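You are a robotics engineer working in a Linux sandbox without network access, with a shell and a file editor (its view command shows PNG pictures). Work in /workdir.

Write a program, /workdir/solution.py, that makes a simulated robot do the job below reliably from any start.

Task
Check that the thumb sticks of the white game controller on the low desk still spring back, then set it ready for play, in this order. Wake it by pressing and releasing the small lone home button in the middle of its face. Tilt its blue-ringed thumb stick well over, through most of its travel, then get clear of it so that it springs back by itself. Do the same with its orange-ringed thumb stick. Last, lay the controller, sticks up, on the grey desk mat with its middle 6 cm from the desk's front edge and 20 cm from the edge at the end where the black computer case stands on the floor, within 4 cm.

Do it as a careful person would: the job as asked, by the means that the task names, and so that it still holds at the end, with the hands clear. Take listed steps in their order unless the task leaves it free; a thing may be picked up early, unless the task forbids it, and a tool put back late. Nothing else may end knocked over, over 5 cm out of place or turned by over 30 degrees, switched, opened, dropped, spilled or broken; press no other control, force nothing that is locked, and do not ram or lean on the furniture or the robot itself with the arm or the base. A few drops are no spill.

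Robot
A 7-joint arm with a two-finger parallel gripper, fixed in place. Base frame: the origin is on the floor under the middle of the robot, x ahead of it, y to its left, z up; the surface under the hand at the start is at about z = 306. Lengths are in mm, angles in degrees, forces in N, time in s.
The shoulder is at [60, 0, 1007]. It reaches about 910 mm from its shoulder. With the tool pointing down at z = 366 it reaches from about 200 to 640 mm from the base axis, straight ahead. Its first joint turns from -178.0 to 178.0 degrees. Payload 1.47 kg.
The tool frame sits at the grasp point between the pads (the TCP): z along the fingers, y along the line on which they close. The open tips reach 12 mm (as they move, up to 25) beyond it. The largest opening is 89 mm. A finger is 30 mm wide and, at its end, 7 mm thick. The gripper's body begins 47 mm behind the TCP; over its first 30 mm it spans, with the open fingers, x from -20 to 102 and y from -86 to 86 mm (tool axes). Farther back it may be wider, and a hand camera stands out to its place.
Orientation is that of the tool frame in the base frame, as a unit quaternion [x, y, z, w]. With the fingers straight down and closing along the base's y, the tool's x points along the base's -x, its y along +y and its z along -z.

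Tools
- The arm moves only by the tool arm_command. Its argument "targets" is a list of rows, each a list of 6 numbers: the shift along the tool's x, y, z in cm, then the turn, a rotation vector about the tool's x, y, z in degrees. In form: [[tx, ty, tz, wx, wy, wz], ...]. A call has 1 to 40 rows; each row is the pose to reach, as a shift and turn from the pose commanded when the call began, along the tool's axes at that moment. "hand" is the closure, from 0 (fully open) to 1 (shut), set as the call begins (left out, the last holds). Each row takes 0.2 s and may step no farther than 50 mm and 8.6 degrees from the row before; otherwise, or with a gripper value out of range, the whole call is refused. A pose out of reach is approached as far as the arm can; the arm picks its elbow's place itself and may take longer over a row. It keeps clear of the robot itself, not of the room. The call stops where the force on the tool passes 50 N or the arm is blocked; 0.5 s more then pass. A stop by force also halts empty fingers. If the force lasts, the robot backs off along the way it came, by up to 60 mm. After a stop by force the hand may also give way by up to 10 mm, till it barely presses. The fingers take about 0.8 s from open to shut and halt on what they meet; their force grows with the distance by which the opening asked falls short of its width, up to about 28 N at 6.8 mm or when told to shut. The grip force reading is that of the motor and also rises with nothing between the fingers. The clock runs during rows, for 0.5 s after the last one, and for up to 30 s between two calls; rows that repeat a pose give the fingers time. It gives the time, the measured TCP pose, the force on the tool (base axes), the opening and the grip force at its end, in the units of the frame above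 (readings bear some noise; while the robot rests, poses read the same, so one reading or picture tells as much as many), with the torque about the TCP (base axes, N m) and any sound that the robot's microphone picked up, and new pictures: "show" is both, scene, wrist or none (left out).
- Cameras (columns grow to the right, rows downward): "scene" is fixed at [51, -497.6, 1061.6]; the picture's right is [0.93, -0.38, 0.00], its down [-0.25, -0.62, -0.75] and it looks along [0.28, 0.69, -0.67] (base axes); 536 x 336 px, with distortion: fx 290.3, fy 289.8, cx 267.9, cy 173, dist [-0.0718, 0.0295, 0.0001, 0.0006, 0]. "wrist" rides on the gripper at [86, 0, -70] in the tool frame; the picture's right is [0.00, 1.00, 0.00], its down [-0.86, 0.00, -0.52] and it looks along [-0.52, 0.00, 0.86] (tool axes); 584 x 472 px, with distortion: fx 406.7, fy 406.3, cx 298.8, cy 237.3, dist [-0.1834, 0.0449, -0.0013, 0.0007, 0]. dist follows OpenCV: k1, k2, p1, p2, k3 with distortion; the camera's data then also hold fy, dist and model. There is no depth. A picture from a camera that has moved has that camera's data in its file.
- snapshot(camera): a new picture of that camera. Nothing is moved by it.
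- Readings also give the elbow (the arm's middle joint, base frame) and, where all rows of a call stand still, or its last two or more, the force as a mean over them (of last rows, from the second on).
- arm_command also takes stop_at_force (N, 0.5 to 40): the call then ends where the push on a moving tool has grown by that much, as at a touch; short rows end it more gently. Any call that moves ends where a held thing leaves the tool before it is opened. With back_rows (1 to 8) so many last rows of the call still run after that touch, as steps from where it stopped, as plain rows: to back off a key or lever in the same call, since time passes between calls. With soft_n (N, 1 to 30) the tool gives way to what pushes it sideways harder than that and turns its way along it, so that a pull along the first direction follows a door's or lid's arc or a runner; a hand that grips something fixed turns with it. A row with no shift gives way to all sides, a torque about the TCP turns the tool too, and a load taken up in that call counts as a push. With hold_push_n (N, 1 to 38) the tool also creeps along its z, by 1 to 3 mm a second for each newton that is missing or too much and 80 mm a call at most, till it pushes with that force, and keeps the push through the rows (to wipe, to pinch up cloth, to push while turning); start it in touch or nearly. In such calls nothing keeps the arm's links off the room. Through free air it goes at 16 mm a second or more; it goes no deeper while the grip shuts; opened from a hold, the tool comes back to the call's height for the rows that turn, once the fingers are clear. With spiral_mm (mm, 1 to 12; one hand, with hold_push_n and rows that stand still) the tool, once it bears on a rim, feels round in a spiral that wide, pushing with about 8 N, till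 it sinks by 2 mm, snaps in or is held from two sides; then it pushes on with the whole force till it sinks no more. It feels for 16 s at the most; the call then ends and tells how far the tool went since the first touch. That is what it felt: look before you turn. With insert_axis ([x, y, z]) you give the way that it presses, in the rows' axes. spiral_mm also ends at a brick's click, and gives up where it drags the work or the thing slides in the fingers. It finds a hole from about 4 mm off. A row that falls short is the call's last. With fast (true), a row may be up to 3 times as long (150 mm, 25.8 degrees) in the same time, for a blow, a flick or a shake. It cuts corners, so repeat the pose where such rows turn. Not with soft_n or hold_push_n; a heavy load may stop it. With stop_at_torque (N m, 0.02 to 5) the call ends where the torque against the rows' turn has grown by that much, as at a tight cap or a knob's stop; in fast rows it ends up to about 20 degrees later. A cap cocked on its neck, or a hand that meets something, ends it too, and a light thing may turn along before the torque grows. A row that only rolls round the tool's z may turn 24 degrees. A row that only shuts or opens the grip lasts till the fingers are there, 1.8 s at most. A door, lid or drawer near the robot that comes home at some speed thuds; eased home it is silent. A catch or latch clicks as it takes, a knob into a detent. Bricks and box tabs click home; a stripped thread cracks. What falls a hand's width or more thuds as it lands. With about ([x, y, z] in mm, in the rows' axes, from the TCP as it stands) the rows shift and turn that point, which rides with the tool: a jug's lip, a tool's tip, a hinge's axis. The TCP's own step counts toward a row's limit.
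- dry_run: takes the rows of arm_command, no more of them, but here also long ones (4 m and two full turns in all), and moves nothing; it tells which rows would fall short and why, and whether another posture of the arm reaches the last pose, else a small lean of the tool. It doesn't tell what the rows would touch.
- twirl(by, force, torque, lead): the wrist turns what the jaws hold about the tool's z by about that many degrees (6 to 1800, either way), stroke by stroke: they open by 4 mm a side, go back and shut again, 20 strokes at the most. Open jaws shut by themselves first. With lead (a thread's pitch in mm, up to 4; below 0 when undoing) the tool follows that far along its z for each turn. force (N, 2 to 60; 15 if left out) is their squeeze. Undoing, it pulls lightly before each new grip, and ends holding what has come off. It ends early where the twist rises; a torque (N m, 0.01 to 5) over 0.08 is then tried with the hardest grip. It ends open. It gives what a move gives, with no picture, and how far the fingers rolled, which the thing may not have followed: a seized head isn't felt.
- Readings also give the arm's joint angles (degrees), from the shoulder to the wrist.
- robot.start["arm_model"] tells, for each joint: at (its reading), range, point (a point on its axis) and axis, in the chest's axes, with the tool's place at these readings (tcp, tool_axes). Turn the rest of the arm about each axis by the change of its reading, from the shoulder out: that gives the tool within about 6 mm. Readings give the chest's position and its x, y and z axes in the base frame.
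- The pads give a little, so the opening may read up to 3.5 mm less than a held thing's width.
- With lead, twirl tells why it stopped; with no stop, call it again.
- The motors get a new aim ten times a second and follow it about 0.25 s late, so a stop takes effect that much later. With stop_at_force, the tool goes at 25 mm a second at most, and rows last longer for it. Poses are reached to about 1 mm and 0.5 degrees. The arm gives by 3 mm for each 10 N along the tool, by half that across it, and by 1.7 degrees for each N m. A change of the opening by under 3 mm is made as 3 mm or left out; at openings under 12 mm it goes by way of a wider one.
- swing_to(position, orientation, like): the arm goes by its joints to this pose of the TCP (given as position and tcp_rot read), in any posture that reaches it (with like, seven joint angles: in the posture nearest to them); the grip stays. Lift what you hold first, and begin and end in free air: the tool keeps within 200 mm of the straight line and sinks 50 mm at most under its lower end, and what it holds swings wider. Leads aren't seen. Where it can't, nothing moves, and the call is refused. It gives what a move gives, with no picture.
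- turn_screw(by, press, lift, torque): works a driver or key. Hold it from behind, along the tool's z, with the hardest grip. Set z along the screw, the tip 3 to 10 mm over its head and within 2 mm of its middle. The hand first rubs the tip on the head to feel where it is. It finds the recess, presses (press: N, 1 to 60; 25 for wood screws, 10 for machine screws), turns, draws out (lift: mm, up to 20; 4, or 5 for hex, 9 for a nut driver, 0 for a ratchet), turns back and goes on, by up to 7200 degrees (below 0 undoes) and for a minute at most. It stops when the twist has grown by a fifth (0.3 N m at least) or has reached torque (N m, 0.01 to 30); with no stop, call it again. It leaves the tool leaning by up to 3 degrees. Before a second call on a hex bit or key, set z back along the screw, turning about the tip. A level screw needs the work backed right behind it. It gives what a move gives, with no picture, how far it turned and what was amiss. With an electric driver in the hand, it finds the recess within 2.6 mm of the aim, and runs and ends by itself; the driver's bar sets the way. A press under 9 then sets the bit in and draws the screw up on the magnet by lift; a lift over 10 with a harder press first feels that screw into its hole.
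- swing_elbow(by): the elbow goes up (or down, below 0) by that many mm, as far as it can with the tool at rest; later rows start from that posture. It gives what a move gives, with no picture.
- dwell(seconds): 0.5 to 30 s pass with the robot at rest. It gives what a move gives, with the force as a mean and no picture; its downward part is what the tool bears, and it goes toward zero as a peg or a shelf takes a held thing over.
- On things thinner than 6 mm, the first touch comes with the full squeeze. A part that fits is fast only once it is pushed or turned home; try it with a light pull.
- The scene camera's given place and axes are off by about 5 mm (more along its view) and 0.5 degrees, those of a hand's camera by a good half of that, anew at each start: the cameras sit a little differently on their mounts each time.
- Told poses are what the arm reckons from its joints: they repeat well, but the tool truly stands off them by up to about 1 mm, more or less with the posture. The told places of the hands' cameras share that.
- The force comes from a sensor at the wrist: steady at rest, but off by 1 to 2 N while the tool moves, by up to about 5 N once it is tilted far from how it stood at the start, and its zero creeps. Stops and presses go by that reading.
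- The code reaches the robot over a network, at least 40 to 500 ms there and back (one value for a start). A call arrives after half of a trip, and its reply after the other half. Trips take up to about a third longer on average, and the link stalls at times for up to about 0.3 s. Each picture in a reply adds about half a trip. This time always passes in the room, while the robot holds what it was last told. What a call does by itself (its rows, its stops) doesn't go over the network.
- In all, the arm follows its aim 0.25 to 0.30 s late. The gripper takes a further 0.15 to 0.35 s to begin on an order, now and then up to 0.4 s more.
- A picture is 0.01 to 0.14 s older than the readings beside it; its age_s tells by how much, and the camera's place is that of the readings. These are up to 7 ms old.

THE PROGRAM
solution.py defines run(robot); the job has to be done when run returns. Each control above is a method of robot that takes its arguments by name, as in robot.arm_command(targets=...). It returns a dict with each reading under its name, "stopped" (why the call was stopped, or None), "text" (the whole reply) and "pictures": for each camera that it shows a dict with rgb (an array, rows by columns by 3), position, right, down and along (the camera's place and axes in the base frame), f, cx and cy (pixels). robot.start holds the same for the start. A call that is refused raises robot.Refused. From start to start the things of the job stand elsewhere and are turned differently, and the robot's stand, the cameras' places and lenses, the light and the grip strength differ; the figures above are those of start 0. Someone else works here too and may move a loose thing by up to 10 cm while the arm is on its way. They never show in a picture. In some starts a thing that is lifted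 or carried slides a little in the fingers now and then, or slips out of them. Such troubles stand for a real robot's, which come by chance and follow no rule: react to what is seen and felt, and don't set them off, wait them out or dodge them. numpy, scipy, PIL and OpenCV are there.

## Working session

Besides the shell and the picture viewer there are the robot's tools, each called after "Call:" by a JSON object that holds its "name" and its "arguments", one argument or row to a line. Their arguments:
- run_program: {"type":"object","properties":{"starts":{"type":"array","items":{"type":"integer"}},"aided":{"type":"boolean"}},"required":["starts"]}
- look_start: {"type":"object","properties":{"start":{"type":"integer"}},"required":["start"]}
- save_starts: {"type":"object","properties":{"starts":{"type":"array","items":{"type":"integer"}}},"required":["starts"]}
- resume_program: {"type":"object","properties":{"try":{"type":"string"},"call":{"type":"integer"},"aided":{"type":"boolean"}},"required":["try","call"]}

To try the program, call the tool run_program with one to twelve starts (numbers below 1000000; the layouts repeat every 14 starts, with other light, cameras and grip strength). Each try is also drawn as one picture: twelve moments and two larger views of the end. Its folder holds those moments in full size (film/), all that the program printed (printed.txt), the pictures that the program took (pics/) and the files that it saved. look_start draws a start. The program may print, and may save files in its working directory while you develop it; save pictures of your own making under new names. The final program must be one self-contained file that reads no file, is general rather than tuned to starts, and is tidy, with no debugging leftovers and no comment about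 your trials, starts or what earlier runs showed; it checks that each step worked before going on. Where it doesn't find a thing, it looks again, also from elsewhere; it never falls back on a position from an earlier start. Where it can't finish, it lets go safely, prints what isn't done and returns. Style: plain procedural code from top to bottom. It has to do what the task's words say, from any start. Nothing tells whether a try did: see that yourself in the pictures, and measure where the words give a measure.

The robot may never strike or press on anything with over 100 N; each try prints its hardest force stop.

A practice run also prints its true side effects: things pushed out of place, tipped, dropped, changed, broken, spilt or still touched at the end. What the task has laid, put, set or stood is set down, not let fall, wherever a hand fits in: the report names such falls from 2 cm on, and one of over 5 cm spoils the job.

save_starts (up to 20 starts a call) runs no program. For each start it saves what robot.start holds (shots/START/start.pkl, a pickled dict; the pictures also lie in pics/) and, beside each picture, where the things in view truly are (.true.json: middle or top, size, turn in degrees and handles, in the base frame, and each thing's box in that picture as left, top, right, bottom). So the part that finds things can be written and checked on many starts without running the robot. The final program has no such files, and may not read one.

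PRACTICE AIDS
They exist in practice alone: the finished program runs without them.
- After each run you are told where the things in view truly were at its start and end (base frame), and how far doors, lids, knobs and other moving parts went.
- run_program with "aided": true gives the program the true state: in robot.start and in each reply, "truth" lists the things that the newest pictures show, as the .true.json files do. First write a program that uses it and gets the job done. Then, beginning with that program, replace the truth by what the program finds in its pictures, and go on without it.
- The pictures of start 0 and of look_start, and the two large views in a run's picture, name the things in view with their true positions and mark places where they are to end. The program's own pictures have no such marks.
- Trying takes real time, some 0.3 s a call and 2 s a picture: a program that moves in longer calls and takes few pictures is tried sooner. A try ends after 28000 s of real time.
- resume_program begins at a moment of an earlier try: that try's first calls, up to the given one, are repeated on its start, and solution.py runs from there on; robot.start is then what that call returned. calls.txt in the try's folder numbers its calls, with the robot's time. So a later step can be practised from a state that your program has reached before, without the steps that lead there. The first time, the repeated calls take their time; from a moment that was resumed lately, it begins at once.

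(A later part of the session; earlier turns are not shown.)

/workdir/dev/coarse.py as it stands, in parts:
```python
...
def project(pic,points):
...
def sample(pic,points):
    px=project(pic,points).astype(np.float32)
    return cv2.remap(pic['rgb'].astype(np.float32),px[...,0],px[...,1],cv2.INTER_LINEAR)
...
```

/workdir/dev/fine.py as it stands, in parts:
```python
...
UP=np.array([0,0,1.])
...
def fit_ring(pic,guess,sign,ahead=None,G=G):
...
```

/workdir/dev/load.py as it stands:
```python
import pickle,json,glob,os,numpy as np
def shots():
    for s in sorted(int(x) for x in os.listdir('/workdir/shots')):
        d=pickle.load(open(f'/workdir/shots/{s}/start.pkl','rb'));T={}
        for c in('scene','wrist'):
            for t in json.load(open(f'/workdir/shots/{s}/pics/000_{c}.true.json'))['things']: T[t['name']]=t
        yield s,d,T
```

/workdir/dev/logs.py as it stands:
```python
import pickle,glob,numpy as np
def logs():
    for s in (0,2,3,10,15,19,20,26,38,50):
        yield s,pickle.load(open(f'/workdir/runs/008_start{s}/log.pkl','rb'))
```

```bash
cd /workdir && sed -i "s/^G=.*/G=dict(R=10.,r=7.65,h1=19.7,h2=19.7)/" dev/fine.py && cat > /tmp/a.py <<'E'
import sys,time; sys.path.insert(0,'/workdir/dev')
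from logs import *; from fine import *
np.set_printoptions(precision=1,suppress=True,linewidth=200)
def mounted(r,m):
    pic=dict(r['pictures']['wrist']); R=Rot.from_quat(r['tcp_rot'])
    turn=Rot.from_rotvec(R.apply(m[3:]),degrees=True)
    pic['position']=np.array(pic['position'])+R.apply(m[:3])
    for k in('right','down','along'): pic[k]=turn.apply(pic[k])
    return pic
def rings(p):
    w=np.radians(p[3]); u=np.array([np.cos(w),np.sin(w),0]); return np.array([p[:3]-28.25*u,p[:3]+28.25*u])
def tr(r):
    T={x['name']:x for x in r['truth']}
    g=T['game controller']; 
    b,o=[np.array(T[n+' thumb stick']['pivot']) if n+' thumb stick' in T else None for n in('blue','orange')]
    w=np.radians(g['yaw']); u=np.array([np.cos(w),np.sin(w),0]); v=np.cross(UP,u)
    c=np.array(g['centre'])-2.55*u+13.4*v+22*UP
    return np.array([*c,g['yaw']]),T,u,v
for s,L in logs():
    D={}
    for t,r in L: D.setdefault(t,r)
    p0,T,u,v=tr(D['c3'])
    for views in (('c1','c2','c3'),('s0','c2','c3'),('s0','c0','c1','c2','c3','c4')):
        obs=[];q=[]
        for k in views:
            pic=D[k]['pictures']['wrist']
            F=[fit_ring(pic,c,sg) for c,sg in zip(rings(p0),(-1,1))]
            F=[fit_ring(pic,f[0],sg) for f,sg in zip(F,(-1,1))]
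            q+=[f[2] for f in F]
            obs.append((D[k],project(pic,[f[0] for f in F])))
        def err(p): return np.r_[np.concatenate([(project(mounted(r,p[:6]),rings(p[6:]))-px).ravel() for r,px in obs])/0.7,p[:3]/3,p[3:6]/0.3]
        f=least_squares(err,np.r_[np.zeros(6),p0])
        e=f.x[6:]-p0
        print(s,len(views),'mount',f.x[:6],'err',np.array([e[:3]@u,e[:3]@v,e[2],e[3]]),'res',np.abs(f.fun[:-6]).max().round(1),'q',np.round(max(q),2))
        if views==('c1','c2','c3'): m=f.x[:6]; z=f.x[8]
    out=[]
    for i,(t,r) in enumerate(L):
        if t in('behind','push','up') and r.get('pictures') and i<24:
            p,T,u,v=tr(r); p[2]=z; k=0 if i<19 else 1
            f=fit_ring(mounted(r,m),rings(p)[k],2*k-1,v)
            e=f[0]-rings(p)[k]
            out.append(f"{t} {e@u:.1f},{e@v:.1f} t{f[1]:.0f}/{T[('blue','orange')[k]+' thumb stick']['now']:.0f} q{f[2]:.2f}")
    print('   ',' | '.join(out))
E
time python3 /tmp/a.py
```

```text
0 3 mount [ 2.6  2.4 -0.   0.   0.   0. ] err [-0.7 -0.3  2.  -0.2] res 0.3 q 0.02
0 3 mount [ 2.6  2.3 -0.   0.  -0.   0. ] err [-0.7 -0.1  2.2 -0.2] res 0.3 q 0.03
0 6 mount [ 2.5  2.1 -0.1 -0.1  0.   0. ] err [-0.6 -0.3  1.9 -0.2] res 0.8 q 0.03
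    behind -0.2,-0.4 t-0/-0 q0.02 | push 0.1,-0.1 t19/22 q0.12 | up -0.2,0.1 t-1/-1 q0.01 | behind 0.8,-0.3 t-0/0 q0.03 | push 0.5,0.1 t19/22 q0.10 | up 0.1,-0.2 t-0/-0 q0.02
2 3 mount [-2.8  0.   0.   0.  -0.1  0. ] err [ 1.6 -0.   0.7 -0. ] res 0.3 q 0.02
2 3 mount [-2.6 -0.2  0.  -0.  -0.1 -0. ] err [ 1.8  0.   0.8 -0. ] res 0.2 q 0.03
2 6 mount [-3.  -0.1  0.  -0.  -0.   0. ] err [ 1.7 -0.   0.5 -0. ] res 0.7 q 0.03
    behind 2.1,-0.3 t-0/-0 q0.01 | push 1.9,0.4 t19/22 q0.17 | up 2.2,0.3 t-1/-1 q0.02 | behind 2.8,-0.1 t-0/-0 q0.02 | push 2.6,0.2 t19/22 q0.18 | up 2.5,0.3 t-0/0 q0.02
3 3 mount [ 1.9  2.2  0.  -0.1  0.1 -0. ] err [ 0.5 -0.3  0.4  0.2] res 0.3 q 0.04
3 3 mount [ 1.8  2.3  0.  -0.   0.1  0. ] err [ 0.4 -0.3  0.3  0.1] res 0.4 q 0.06
3 6 mount [ 1.9  2.   0.1 -0.1  0.1 -0. ] err [ 0.5 -0.2 -0.1  0.2] res 0.6 q 0.06
    behind 1.0,-0.9 t-0/-0 q0.01 | push 1.1,-0.8 t19/22 q0.13 | up 1.3,-1.0 t-2/-1 q0.00 | behind 2.0,-1.4 t-0/0 q0.01 | push 1.7,-0.4 t20/22 q0.13 | up 1.8,-0.1 t-0/0 q0.01
10 3 mount [-2.5 -1.4 -0.2  0.  -0.2 -0. ] err [ 0.1  0.3  3.7 -0.3] res 0.4 q 0.03
10 3 mount [-2.  -1.8 -0.3 -0.1 -0.3 -0.1] err [ 0.4  0.2  4.3 -0.2] res 0.5 q 0.03
10 6 mount [-2.3 -2.2 -0.4 -0.2 -0.2 -0.2] err [ 0.3  0.3  4.1 -0.2] res 0.7 q 0.04
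    behind 0.1,0.1 t-1/-0 q0.02 | push 0.2,0.4 t20/22 q0.04 | up 0.6,0.5 t-1/-1 q0.01 | behind 1.6,-0.6 t-0/-0 q0.02 | push 1.2,-0.1 t19/22 q0.05 | up 1.2,0.5 t-2/-1 q0.02
15 3 mount [ 3.5  3.2 -0.1 -0.2 -0.  -0.1] err [ 0.3 -0.4 -2.3 -0.1] res 0.6 q 0.04
15 3 mount [ 3.6  2.5 -0.2 -0.3 -0.1 -0.2] err [ 0.4 -0.4 -2.2 -0. ] res 0.6 q 0.05
15 6 mount [ 3.8  2.3  0.2 -0.4 -0.1 -0.2] err [ 0.4 -0.4 -2.8  0. ] res 0.9 q 0.05
    behind 0.6,-1.0 t0/-0 q0.01 | push 1.0,-0.1 t20/22 q0.20 | up 0.6,-0.2 t-1/-1 q0.01 | behind 1.3,-0.8 t0/-0 q0.01 | push 1.4,-0.1 t20/22 q0.13 | up 1.0,0.6 t-1/-1 q0.01
19 3 mount [-2.8  0.3 -0.  -0.1 -0.2 -0. ] err [ 0.4 -0.5  1.8  0.1] res 0.3 q 0.05
19 3 mount [-2.7  0.1  0.  -0.1 -0.2 -0.1] err [ 0.4 -0.5  2.   0.1] res 0.4 q 0.09
19 6 mount [-2.8 -0.1 -0.  -0.2 -0.2 -0.1] err [ 0.4 -0.6  1.9  0.1] res 0.6 q 0.09
    behind 0.8,-1.2 t0/-0 q0.03 | push 1.0,0.4 t20/22 q0.19 | up 0.9,-0.9 t-1/-1 q0.01 | behind 1.8,-1.1 t0/0 q0.01 | push 1.5,-0.5 t20/22 q0.18 | up 1.0,-1.3 t-2/-2 q0.01
20 3 mount [ 1.9 -1.2  0.1  0.2  0.   0.1] err [ 0.5 -0.  -1.8  0. ] res 0.7 q 0.03
20 3 mount [ 2.5 -0.7 -0.   0.2 -0.2  0.1] err [ 0.6 -0.3 -1.2  0. ] res 0.6 q 0.03
20 6 mount [ 2.7 -1.   0.3  0.2 -0.2  0. ] err [ 0.4 -0.1 -1.5  0.1] res 0.9 q 0.03
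    behind 0.7,-0.1 t-0/-0 q0.02 | push 0.5,-0.2 t19/22 q0.14 | up 0.8,0.1 t-1/-1 q0.01 | behind 1.1,0.1 t-0/-0 q0.02 | push 0.8,0.3 t20/22 q0.12 | up 1.6,-0.6 t-1/-1 q0.02
26 3 mount [ 1.5  4.6  0.1 -0.1 -0.  -0.1] err [-0.  -0.  -0.7 -0.3] res 0.5 q 0.09
26 3 mount [ 1.9  4.6  0.1 -0.1 -0.2 -0.1] err [-0.  -0.1 -0.3 -0.3] res 0.5 q 0.09
26 6 mount [ 2.1  4.3  0.2 -0.1 -0.2 -0.2] err [-0.1 -0.1 -0.5 -0.2] res 0.7 q 0.09
    behind 0.6,-0.4 t0/-0 q0.01 | push 1.0,0.6 t-9/22 q0.44 | up 0.7,-0.5 t-1/-1 q0.01 | behind 1.6,-0.4 t0/-0 q0.01 | push 1.7,0.7 t-11/22 q0.45 | up 1.3,-0.1 t0/0 q0.01
38 3 mount [-2.2  0.2  0.  -0.1 -0.1 -0. ] err [ 0.3 -0.2  1.9 -0.1] res 0.3 q 0.03
38 3 mount [-2.3  0.3  0.  -0.  -0.1 -0. ] err [ 0.2 -0.3  1.9 -0.1] res 0.2 q 0.04
38 6 mount [-2.1  0.3  0.  -0.  -0.1 -0. ] err [ 0.3 -0.2  1.9 -0.1] res 0.4 q 0.04
    behind 0.6,-0.3 t-0/-0 q0.01 | push 1.0,-0.4 t20/22 q0.13 | up 0.4,0.4 t-1/-1 q0.01 | behind 1.1,-0.1 t-0/-0 q0.01 | push 1.7,-0.1 t20/22 q0.12 | up 1.4,-0.3 t-2/-2 q0.02
50 3 mount [-0.6  0.2 -0.1 -0.  -0.2 -0.1] err [ 1.  -0.3 -0.8 -0. ] res 0.4 q 0.06
50 3 mount [-0.4 -0.1 -0.1 -0.1 -0.3 -0.1] err [ 1.  -0.4 -0.6 -0. ] res 0.5 q 0.06
50 6 mount [-0.3 -0.1 -0.1 -0.1 -0.3 -0.1] err [ 1.  -0.4 -0.5  0. ] res 0.6 q 0.06
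    behind 1.4,-0.6 t0/-0 q0.01 | push 1.5,-0.0 t20/22 q0.25 | up 0.9,0.1 t-1/-1 q0.01 | behind 1.8,-0.4 t0/-0 q0.01 | push 2.0,0.2 t19/20 q0.18 | up 0.8,-0.2 t-1/-1 q0.01
real	0m23.987s
user	0m24.029s
sys	0m0.116s
```

```bash
cd /workdir && cat > /tmp/a.py <<'E'
import sys,time; sys.path.insert(0,'/workdir/dev')
from logs import *; from fine import *
np.set_printoptions(precision=1,suppress=True,linewidth=200)
rows=[]
for s,L in logs():
    D={}
    for t,r in L: D.setdefault(t,r)
    im=D['push']['pictures']['wrist']['rgb'].max(-1)
    print(s,'finger',np.percentile(im[300:330,285:305],[50,95]),'pic',np.percentile(im,[10,50,75,90]))
    if s in(0,2,10,19,26):
        g=[x for x in D['s0']['truth'] if x['name']=='game controller'][0]; c=np.array(g['centre']); c[2]=307
        w=np.radians(-45); u=np.array([np.cos(w),np.sin(w),0]); v=np.cross(UP,u)
        U,V=np.meshgrid(np.arange(-150,550,1.),np.arange(130,-130,-1.))
        X=c+U[...,None]*u+V[...,None]*v
        a=sample(D['s1']['pictures']['wrist'],X)
        b=sample(D['s-1']['pictures']['wrist'],X-400*u)
        wood=lambda a:np.clip(((a[...,0]-a[...,2])/(a.sum(-1)/3+10))*300,0,255)[...,None].repeat(3,-1)
        rows.append(np.hstack([b,a,wood(a)]))
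cv2.imwrite('/workdir/dev/a.png',np.vstack(rows)[...,::-1].astype(np.uint8))
E
time python3 /tmp/a.py
```

```text
0 finger [29. 33.] pic [ 25.  79. 118. 138.]
2 finger [32. 38.] pic [ 27.  93. 139. 163.]
3 finger [25. 31.] pic [ 22.  74. 113. 138.]
10 finger [17. 19.] pic [14. 56. 83. 99.]
15 finger [41. 43.] pic [ 33. 105. 160. 185.]
19 finger [39. 44.] pic [ 34. 110. 157. 186.]
20 finger [29. 32.] pic [ 22.  78. 121. 146.]
26 finger [47. 54.] pic [ 38. 118. 175. 203.]
38 finger [32. 37.] pic [ 28.  94. 133. 158.]
50 finger [40. 44.] pic [ 32. 116. 167. 193.]
real	0m0.748s
user	0m0.758s
sys	0m0.149s
```

View /workdir/dev/a.png

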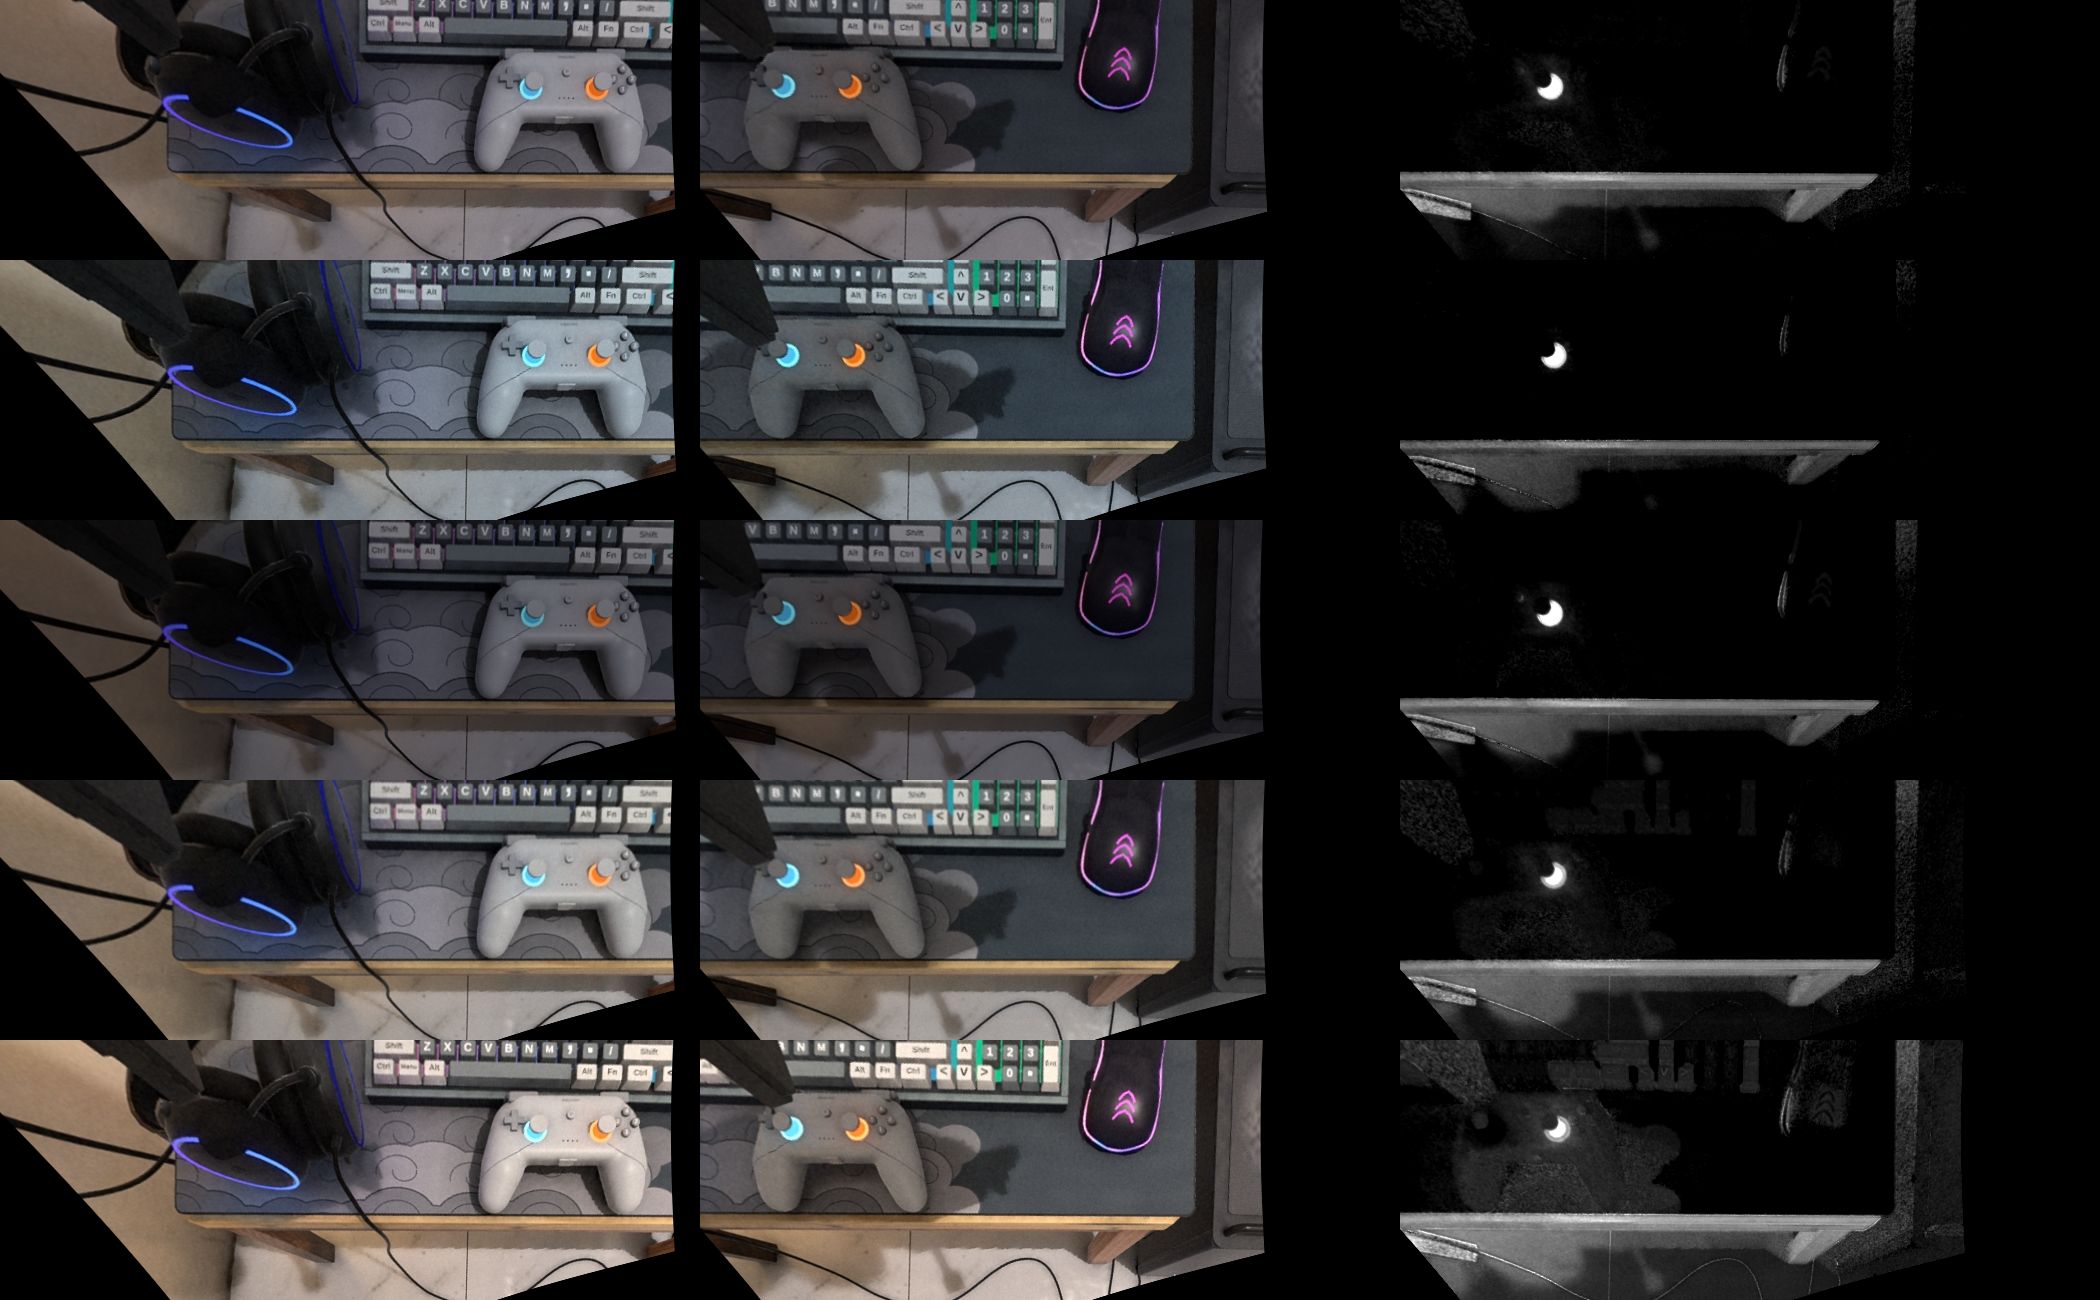

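```bash
cd /workdir && cat > /tmp/a.py <<'E'
import sys,time,pickle; sys.path.insert(0,'/workdir/dev')
from logs import *
for s,L in logs():
    o=[]
    for i,(t,r) in enumerate(L):
        if i in(12,13,14): o.append((t,r['t'],r['position'][2],r['wrist_force'][2],r.get('heard')))
        if t=='touch' and s==0: print(r['text'][:500])
        if t=='carry' and s in(20,): print(r['text'][:600])
    print(s,o)
L=pickle.load(open('runs/004_start11/log.pkl','rb'))
for t,r in L[:30]:
    print(t,r['t'],r['position'],r.get('mean force',r['wrist_force']),r.get('heard'),[x['now'] for x in r.get('truth',[]) if 'home' in x['name']])
print([ (j['range']) for j in L[0][1]['arm_model']['joints']] if 'joints' in L[0][1]['arm_model'] else L[0][1]['arm_model'])
E
python3 /tmp/a.py | cut -c1-700
```

```text
t: 40.1
position: [463.0, 147.7, 377.0]
tcp_rot: [0.924, -0.383, 0.001, -0.001]
wrist_force: [0.0, 0.5, 1.5]
torque: [-0.03, 0.02, 0.01]
opening: 0.0
finger_force: 22.0
joint angles: [27.5, 87.7, 0.0, 92.3, 46.1, -0.2, 26.5]
elbow: [321.0, 136.0, 966.0]
joints allow a turn about the tool's z of: [160.0, -300.0]
chest position: [0.0, -0.2, 1007.0]
chest axes: [[1.0, 0.0, 0.0], [0.0, 1.0, 0.0], [0.0, 0.0, 1.0]]
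heard: click, click, click
stopped in row 16: the force on the tool changed by as much 
0 [('e', 36.1, 385.8, 0.3, None), ('touch', 40.1, 377.0, 1.5, 'click, click, click'), ('up', 41.6, 409.8, 0.1, None)]
2 [('e', 26.7, 385.5, 0.0, None), ('touch', 30.4, 377.0, 1.4, 'click, click'), ('up', 31.7, 409.6, 0.1, None)]
3 [('e', 34.4, 385.5, 0.2, None), ('touch', 38.2, 377.0, 1.2, 'click'), ('up', 39.5, 409.8, 0.0, None)]
10 [('e', 32.8, 385.5, 0.2, None), ('touch', 36.4, 377.5, 1.5, 'click'), ('up', 37.7, 409.7, 0.0, None)]
15 [('e', 34.3, 385.7, -0.1, None), ('touch', 38.0, 377.1, 1.1, 'click'), ('up', 39.5, 409.7, -0.1, None)]
19 [('e', 34.5, 384.8, 0.1, None), ('touch', 38.6, 376.9, 1.4, 'click'), ('up', 40.1, 410.0, 0.0, None)]
t: 75.0
position: [549.4, 47.7, 362.0]
tcp_rot: [0.924, -0.383, 0.0, -0.001]
wrist_force: [0.6, -1.9, 0.1]
mean force: [0.08, -1.37, 0.02]
torque: [0.07, 0.06, 0.04]
opening: 57.2
finger_force: 28.6
joint angles: [-1.5, 94.2, 4.4, 76.8, -25.7, 9.9, 68.6]
elbow: [348.0, -4.1, 933.0]
joints allow a turn about the tool's z of: [160.0, -260.0]
chest position: [0.2, -0.1, 1007.0]
chest axes: [[1.0, 0.0, 0.0], [0.0, 1.0, 0.0], [0.0, 0.0, 1.0]]
20 [('e', 36.6, 385.2, 0.1, None), ('touch', 40.6, 377.2, 1.3, 'click'), ('up', 42.1, 409.9, 0.2, None)]
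26 [('e', 29.8, 384.5, -0.1, None), ('touch', 33.8, 377.2, 1.3, 'click'), ('up', 35.4, 409.8, 0.1, None)]
38 [('e', 32.4, 384.9, 0.1, None), ('touch', 36.2, 377.0, 1.3, 'click'), ('up', 37.4, 409.7, -0.2, None)]
50 [('e', 32.7, 384.7, -0.2, None), ('touch', 36.3, 377.3, 1.3, 'click'), ('up', 37.6, 409.5, -0.6, None)]
a 1.3 [465.3, 148.6, 520.1] [0.14, 0.27, -0.37] None [-0.0]
b 5.8 [465.8, 148.9, 520.2] [-0.07, 0.21, 0.01] None [-0.0]
c 10.5 [465.6, 149.0, 520.1] [-0.09, -0.01, -0.09] None [-0.0]
d 12.9 [492.7, 175.3, 429.9] [0.12, 0.3, -0.25] None [-0.0]
e 14.6 [496.2, 183.8, 389.8] [0.19, 0.28, -0.28] None [-0.0]
press380.0 16.5 [496.9, 184.2, 380.2] [-0.12, 0.2, -0.17] None [-0.0]
press379.3 18.2 [496.9, 184.4, 379.1] [-0.06, 0.09, -0.04] None [-0.0]
press378.6 20.0 [497.0, 184.4, 378.4] [-0.12, 0.14, 0.24] None [-0.0]
press377.9 21.7 [497.0, 184.4, 378.4] [-0.1, 0.17, 0.31] None [-0.0]
press377.2 23.4 [497.1, 184.5, 377.5] [-0.22, 0.12, 0.84] None [0.7]
press376.5 25.2 [497.1, 184.3, 377.0] [-0.3, -0.01, 1.27] click [1.3]
press375.8 27.0 [497.1, 184.3, 376.7] [-0.67, -0.25, 2.49] None [1.5]
press375.1 28.8 [497.2, 184.4, 376.6] [-1.68, -0.57, 5.69] None [1.5]
press374.4 30.6 [497.2, 184.4, 376.6] [-1.6, -0.52, 5.62] None [1.5]
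press373.7 32.3 [497.4, 184.4, 376.6] [-2.91, 0.08, 8.41] None [1.5]
press373.0 34.1 [497.5, 184.4, 376.6] [-2.76, 0.09, 8.28] None [1.5]
up 35.4 [496.7, 183.6, 409.7] [-0.65, 0.12, 0.66] None [-0.0]
open 37.5 [492.6, 175.3, 430.1] [-0.08, 0.15, 0.35] None [-0.0]
open 39.1 [492.8, 175.5, 379.9] [0.24, 0.22, -0.35] None [-0.0]
open 42.4 [493.0, 175.4, 352.2] [-0.09, 0.12, 0.11] None [-0.0]
shut 45.2 [493.4, 175.1, 353.1] [0.43, 1.48, 1.77] None [-0.0]
lift 47.7 [492.9, 175.6, 362.0] [-0.15, 0.03, -2.24] None [-0.0]
back 49.7 [488.4, 171.0, 362.4] [0.02, 0.41, -2.26] None [-0.0]
carry 54.0 [579.4, 79.7, 362.1] [-0.04, 0.17, -2.3] None [-0.0]
in 56.3 [584.9, 85.2, 361.8] [-0.26, 0.1, -2.21] None [-0.0]
down 59.2 [584.8, 85.2, 353.4] [0.0, 0.0, -2.1] None [-0.0]
open 61.5 [585.1, 85.4, 353.4] [-0.05, 0.15, 0.0] None [-0.0]
up 64.3 [585.5, 86.7, 430.2] [-0.25, 0.32, -0.04] None [-0.0]
up 66.5 [607.6, 7.9, 519.8] [-0.33, 0.09, 0.19] None [-0.0]
up 68.5 [678.6, -62.7, 540.0] [0.03, 0.03, -0.01] None [-0.0]Traceback (most recent call last):
  File "/tmp/a.py", line 13, in <module>
    print([ (j['range']) for j in L[0][1]['arm_model']['joints']] if 'joints' in L[0][1]['arm_model'] else L[0][1]['arm_model'])
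                                                                                 ~~~~~~~^^^^^^^^^^^^^
KeyError: 'arm_model'
```

```bash
cd /workdir && cat > /tmp/a.py <<'E'
import sys,time,pickle; sys.path.insert(0,'/workdir/dev')
from logs import *
from scipy.spatial.transform import Rotation as Rot
for s,L in logs():
    if s==0: print(L[0][1].keys(),L[1][1].keys())
    o=[]
    for t,r in L[:12]:
        k=[k for k in r if 'allow' in k]
        x=Rot.from_quat(r['tcp_rot']).as_matrix()[:,0]
        o.append(f"{t}:{np.degrees(np.arctan2(x[1],x[0])):.0f} {[int(r['joint angles'][i]) for i in (4,5,6)]} {r[k[0]] if k else None}")
    print(s,' '.join(o[i] for i in (0,1,3,4,9,10)))
from load import *
for s,d,T in shots():
    if s<14: print(s,d['position'],d['chest position'],d['joint angles'],T['game controller']['centre'])
print(d['arm_model'])
E
python3 /tmp/a.py | cut -c1-1200
```

```text
dict_keys(['stopped', 'text', 't', 'position', 'tcp_rot', 'wrist_force', 'torque', 'opening', 'finger_force', 'joint angles', 'elbow', 'chest position', 'chest axes', 'truth', 'pictures', 'arm_model']) dict_keys(['stopped', 'text', 't', 'position', 'tcp_rot', 'wrist_force', 'mean force', 'torque', 'opening', 'finger_force', 'joint angles', 'elbow', "joints allow a turn about the tool's z of", 'chest position', 'chest axes', 'truth', 'pictures'])
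0 start:180 [-4, 15, -133] None first:158 [-7, -10, -132] [360.0, -210.0] s0:-115 [89, 2, 53] [120.0, -360.0] s1:-115 [63, 19, 66] [110.0, -330.0] c2:5 [24, -4, -7] [220.0, -250.0] c3:-45 [48, -4, 23] [170.0, -300.0]
2 start:180 [57, 11, 112] None first:-141 [57, 0, 114] [70.0, -360.0] s0:-115 [45, 0, 95] [100.0, -360.0] s1:-115 [35, 14, 89] [100.0, -340.0] c2:5 [-11, 3, 26] [210.0, -240.0] c3:-45 [13, 1, 57] [160.0, -300.0]
3 start:180 [-72, 11, -58] None first:137 [-100, -13, -22] [360.0, -230.0] s0:-115 [-45, -8, 168] [120.0, -360.0] s1:-115 [-34, 8, 138] [110.0, -340.0] c2:5 [-67, 2, 69] [220.0, -250.0] c3:-45 [-43, -4, 105] [170.0, -300.0]
10 start:180 [-48, 10, -76] None first:145 [-50, -4, -73] [360.0, -120.0] s0:-115 [71, 1, 80] [100.0, -360.0] s1:-115 [57, 16, 77] [100.0, -340.0] c2:5 [12, 0, 12] [210.0, -250.0] c3:-45 [36, 0, 45] [150.0, -300.0]
15 start:-180 [-85, 13, -97] None first:-169 [-89, 17, -94] [360.0, -80.0] s0:-115 [-43, -4, 176] [100.0, -360.0] s1:-115 [-32, 9, 145] [100.0, -340.0] c2:5 [-56, 6, 67] [200.0, -250.0] c3:-45 [-32, 0, 101] [150.0, -300.0]
19 start:180 [-67, 11, -100] None first:175 [-71, 7, -96] [360.0, -80.0] s0:-115 [56, 3, 86] [100.0, -360.0] s1:-115 [46, 18, 83] [100.0, -340.0] c2:5 [2, 2, 14] [210.0, -240.0] c3:-45 [27, 2, 47] [160.0, -300.0]
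20 start:-180 [-84, 15, -105] None first:-173 [-97, 15, -92] [280.0, -80.0] s0:-115 [-128, 89, 175] [0.0, -360.0] s1:-115 [-110, 73, 160] [20.0, -340.0] c2:5 [-50, -2, 58] [220.0, -250.0] c3:-45 [-23, -5, 87] [170.0, -300.0]
26 start:180 [61, 13, 121] None first:-146 [65, 0, 117] [70.0, -360.0] s0:-115 [52, -4, 94] [100.0, -360.0] s1:-115 [40, 10, 89] [100.0, -340.0] c2:5 [-3, 0, 25] [210.0, -250.0] c3:-45 [22, 0, 57] [150.0, -300.0]
38 start:180 [-55, 12, -115] None first:-176 [-67, 0, -99] [360.0, -80.0] s0:-115 [68, 0, 81] [100.0, -360.0] s1:-115 [55, 15, 78] [100.0, -340.0] c2:5 [12, 0, 11] [210.0, -250.0] c3:-45 [36, 0, 44] [150.0, -300.0]
50 start:-180 [-64, 11, -70] None first:146 [-63, 2, -72] [360.0, -110.0] s0:-115 [57, 3, 86] [100.0, -360.0] s1:-115 [46, 17, 82] [100.0, -340.0] c2:5 [2, 2, 14] [210.0, -240.0] c3:-45 [26, 2, 47] [160.0, -290.0]
0 [411.9, 326.5, 631.5] [0.0, -0.2, 1007.0] [40.4, 42.6, 1.9, 121.7, -4.8, 15.8, -133.6] [445.0, 127.0, 330.0]
1 [216.7, 396.6, 639.1] [0.2, -0.0, 1006.9] [56.2, 37.4, 8.1, 132.7, -25.9, 11.3, -91.9] [445.0, 198.0, 330.0]
2 [434.6, -160.7, 605.8] [-0.1, -0.0, 1007.1] [-0.6, 44.6, -13.8, 129.9, 57.3, 11.4, 112.7] [480.0, 163.0, 330.0]
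3 [223.2, 365.2, 569.9] [0.1, -0.1, 1007.1] [41.0, 52.1, 14.4, 125.1, -72.2, 11.9, -58.3] [445.0, 127.0, 330.0]
4 [255.1, 414.5, 564.5] [-0.1, -0.2, 1007.0] [47.4, 54.8, 11.2, 117.1, -46.7, 12.4, -80.0] [445.0, 198.0, 330.0]
5 [248.0, 351.8, 583.0] [0.1, 0.1, 1006.8] [37.1, 49.3, 14.5, 127.3, -68.7, 11.7, -65.1] [480.0, 163.0, 330.0]
6 [482.6, -82.7, 587.4] [0.1, -0.1, 1007.0] [5.5, 48.5, -9.6, 125.1, 46.6, 9.9, 133.0] [445.0, 127.0, 330.0]
7 [440.3, -102.9, 584.6] [0.0, 0.1, 1007.1] [10.3, 48.9, -14.9, 128.1, 70.6, 11.9, 110.2] [445.0, 198.0, 330.0]
8 [345.1, 295.7, 634.8] [-0.1, -0.1, 1007.1] [26.5, 38.2, 12.7, 133.8, -42.4, 11.6, -101.7] [480.0, 163.0, 330.0]
9 [276.4, 267.7, 601.8] [-0.0, 0.0, 1007.0] [22.0, 43.7, 15.4, 136.3, -84.7, 10.6, -62.2] [445.0, 127.0, 330.0]
10 [238.5, 398.9, 576.5] [-0.0, 0.1, 1006.9] [48.8, 51.1, 10.0, 122.3, -48.3, 10.5, -76.9] [445.0, 198.0, 330.0]
11 [465.0, 128.0, 544.1] [0.0, -0.1, 1007.0] [-4.8, 57.8, 13.0, 118.2, -67.2, 11.9, -111.0] [480.0, 163.0, 330.0]
12 [431.8, 33.0, 555.3] [-0.1, 0.0, 1007.1] [-24.4, 54.9, 16.7, 125.7, -87.7, 13.6, -106.9] [445.0, 198.0, 330.0]
13 [243.3, 356.0, 562.4] [-0.1, -0.0, 1007.0] [37.3, 53.7, 14.7, 123.8, -74.2, 12.3, -60.0] [480.0, 163.0, 330.0]
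{'at': [-22.11, 46.82, 14.06, 127.92, -59.07, 11.87, -133.87], 'range': [[-175.0, 175.0], [-116.0, 118.0], [-175.0, 175.0], [-3.0, 181.0], [-175.0, 175.0], [-95.0, 178.0], [-175.0, 175.0]], 'point': [[60.0, 0.0, 0.0], [60.0, 0.0, 0.0], [258.0, -80.4, 200.5], [295.0, -81.7, 163.3], [418.6, -48.6, -163.7], [418.6, -48.6, -163.7], [471.2, 6.3, -260.7]], 'axis': [[0.0, 0.0, 1.0], [0.3764, 0.9265, 0.0], [0.6756, -0.2745, 0.6842], [0.2111, 0.9613, 0.1772], [0.142, 0.1492, -0.9786], [-0.7211, 0.6928, 0.001], [-0.0005, 0.0009, -1.0]], 'slides': [False, False, False, False, False, False, False], 'tcp': [471.2, 6.4, -410.5], 'tool_axes': [[-1.0, -0.0004, 0.0005], [-0.0004, 1.0, 0.0009], [-0.0005, 0.0009, -1.0]]}
```

```bash
cd /workdir && cat > /tmp/a.py <<'E'
import sys,time,pickle; sys.path.insert(0,'/workdir/dev')
from logs import *
for s,L in logs():
    if s in(20,15,0):
        for t,r in L[:11]: print(s,t,r['t'],r['position'],[int(x) for x in r['joint angles']],r['elbow'])
E
python3 /tmp/a.py | cut -c1-1200; ls runs/008_start20
```

```text
0 start 0.0 [411.9, 326.5, 631.5] [40, 42, 1, 121, -4, 15, -133] [239.2, 155.0, 1187.1]
0 first 2.5 [386.8, 110.3, 560.4] [19, 49, -1, 141, -7, -10, -132] [302.9, 82.0, 1157.9]
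0 front 4.2 [403.2, 84.5, 559.4] [14, 49, -2, 139, -10, -9, -134] [310.1, 59.9, 1156.0]
0 s0 12.5 [401.8, 84.4, 560.3] [30, 51, -3, 128, 89, 2, 53] [288.0, 128.0, 1149.0]
0 s1 14.9 [516.1, -28.4, 560.4] [24, 58, -20, 114, 63, 19, 66] [319.0, 96.9, 1118.1]
0 s2 17.3 [607.5, -120.6, 559.4] [13, 69, -27, 91, 52, 33, 70] [348.0, 46.1, 1068.0]
0 s-1 21.1 [311.3, 177.8, 560.8] [48, 51, 0, 129, 119, 0, 43] [234.0, 194.0, 1150.0]
0 c0 23.4 [445.1, 125.4, 499.7] [33, 64, -5, 114, 72, 4, 64] [302.0, 155.1, 1086.1]
0 c1 25.2 [452.4, 134.7, 450.4] [32, 74, -3, 104, 72, 3, 63] [313.0, 155.0, 1037.1]
0 c2 29.4 [451.9, 134.3, 479.4] [21, 67, 1, 116, 24, -4, -7] [329.0, 107.8, 1072.9]
0 c3 32.1 [440.2, 150.0, 440.5] [25, 74, 3, 108, 48, -4, 23] [326.0, 131.0, 1033.0]
15 start 0.0 [384.6, 91.8, 612.0] [-18, 42, 19, 138, -85, 13, -97] [287.1, -54.8, 1191.0]
15 first 1.7 [390.4, 173.6, 559.5] [-6, 55, 21, 126, -89, 17, -94] [328.9, -11.0, 1133.0]
15 front 3.2 [402.8, 155.0, 560.0] [-8, 55, 20, 126, -87, 16, -100] [328.0, -24.1, 1134.1]
15 s0 12.0 [402.1, 156.1, 560.6] [21, 50, -4, 132, -43, -4, 176] [303.1, 91.2, 1153.1]
15 s1 14.2 [515.9, 42.1, 559.2] [-5, 54, 6, 118, -32, 9, 145] [327.8, -21.1, 1134.1]
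15 s2 16.3 [607.1, -49.4, 559.8] [-19, 63, 12, 96, -29, 23, 129] [332.9, -82.0, 1093.9]
15 s-1 19.9 [310.7, 247.4, 559.0] [45, 49, -1, 140, -3, -9, 162] [242.0, 182.0, 1156.0]
15 c0 22.2 [445.3, 197.8, 499.9] [25, 63, 0, 117, -9, 0, 140] [317.0, 124.1, 1090.1]
15 c1 23.9 [451.9, 205.3, 449.7] [26, 73, 0, 107, -8, -1, 139] [325.0, 130.9, 1039.9]
15 c2 27.9 [452.5, 204.9, 480.1] [14, 69, 5, 107, -56, 6, 67] [342.0, 76.1, 1062.9]
15 c3 30.6 [439.8, 221.4, 439.6] [24, 75, 0, 104, -32, 0, 101] [329.9, 123.9, 1029.0]
20 start 0.0 [420.6, 68.3, 588.6] [-22, 48, 20, 131, -84, 15, -105] [300.3, -80.8, 1162.9]
20 first 1.5 [387.3, 110.5, 560.3] [-15, 54, 19, 129, -97, 15, -92] [320.9, -54.1, 1139.0]
20 front 3.1 [403.0, 84.8, 559.9] [-17, 53, 17, 128, -94, 14, -99] [317.9, -65.9, 1140.0]
20 s0 11.9 [402.0, 84.2, 559.5] [-81, 114, 60, 135, -128, 89, 175] [142.0, -247.1, 862.0]
20 s1 14.2 [516.3, -28.6, 559.7] [-73, 101, 66, 113, -110, 73, 160] [186.0, -259.0, 930.0]
20 s2 16.4 [607.9, -119.5, 559.7] [-65, 100, 69, 89, -100, 69, 142] [225.0, -237.9, 937.1]
20 s-1 21.9 [311.1, 177.1, 560.8] [31, 49, 6, 146, 17, -17, 134] [275.0, 141.0, 1157.0]
20 c0 24.2 [445.2, 127.4, 499.5] [18, 62, 0, 122, 6, -4, 117] [328.9, 92.2, 1094.0]
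20 c1 25.9 [452.6, 134.3, 449.8] [19, 72, 1, 113, 6, -6, 117] [338.9, 96.9, 1045.1]
20 c2 30.1 [451.8, 133.8, 480.3] [12, 67, -1, 113, -50, -2, 58] [344.1, 62.2, 1071.0]
20 c3 32.8 [439.8, 150.7, 440.4] [19, 74, -2, 111, -23, -5, 87] [340.2, 96.1, 1036.0]
calls.txt
film
film.png
log.pkl
pics
printed.txt
solution.py
```

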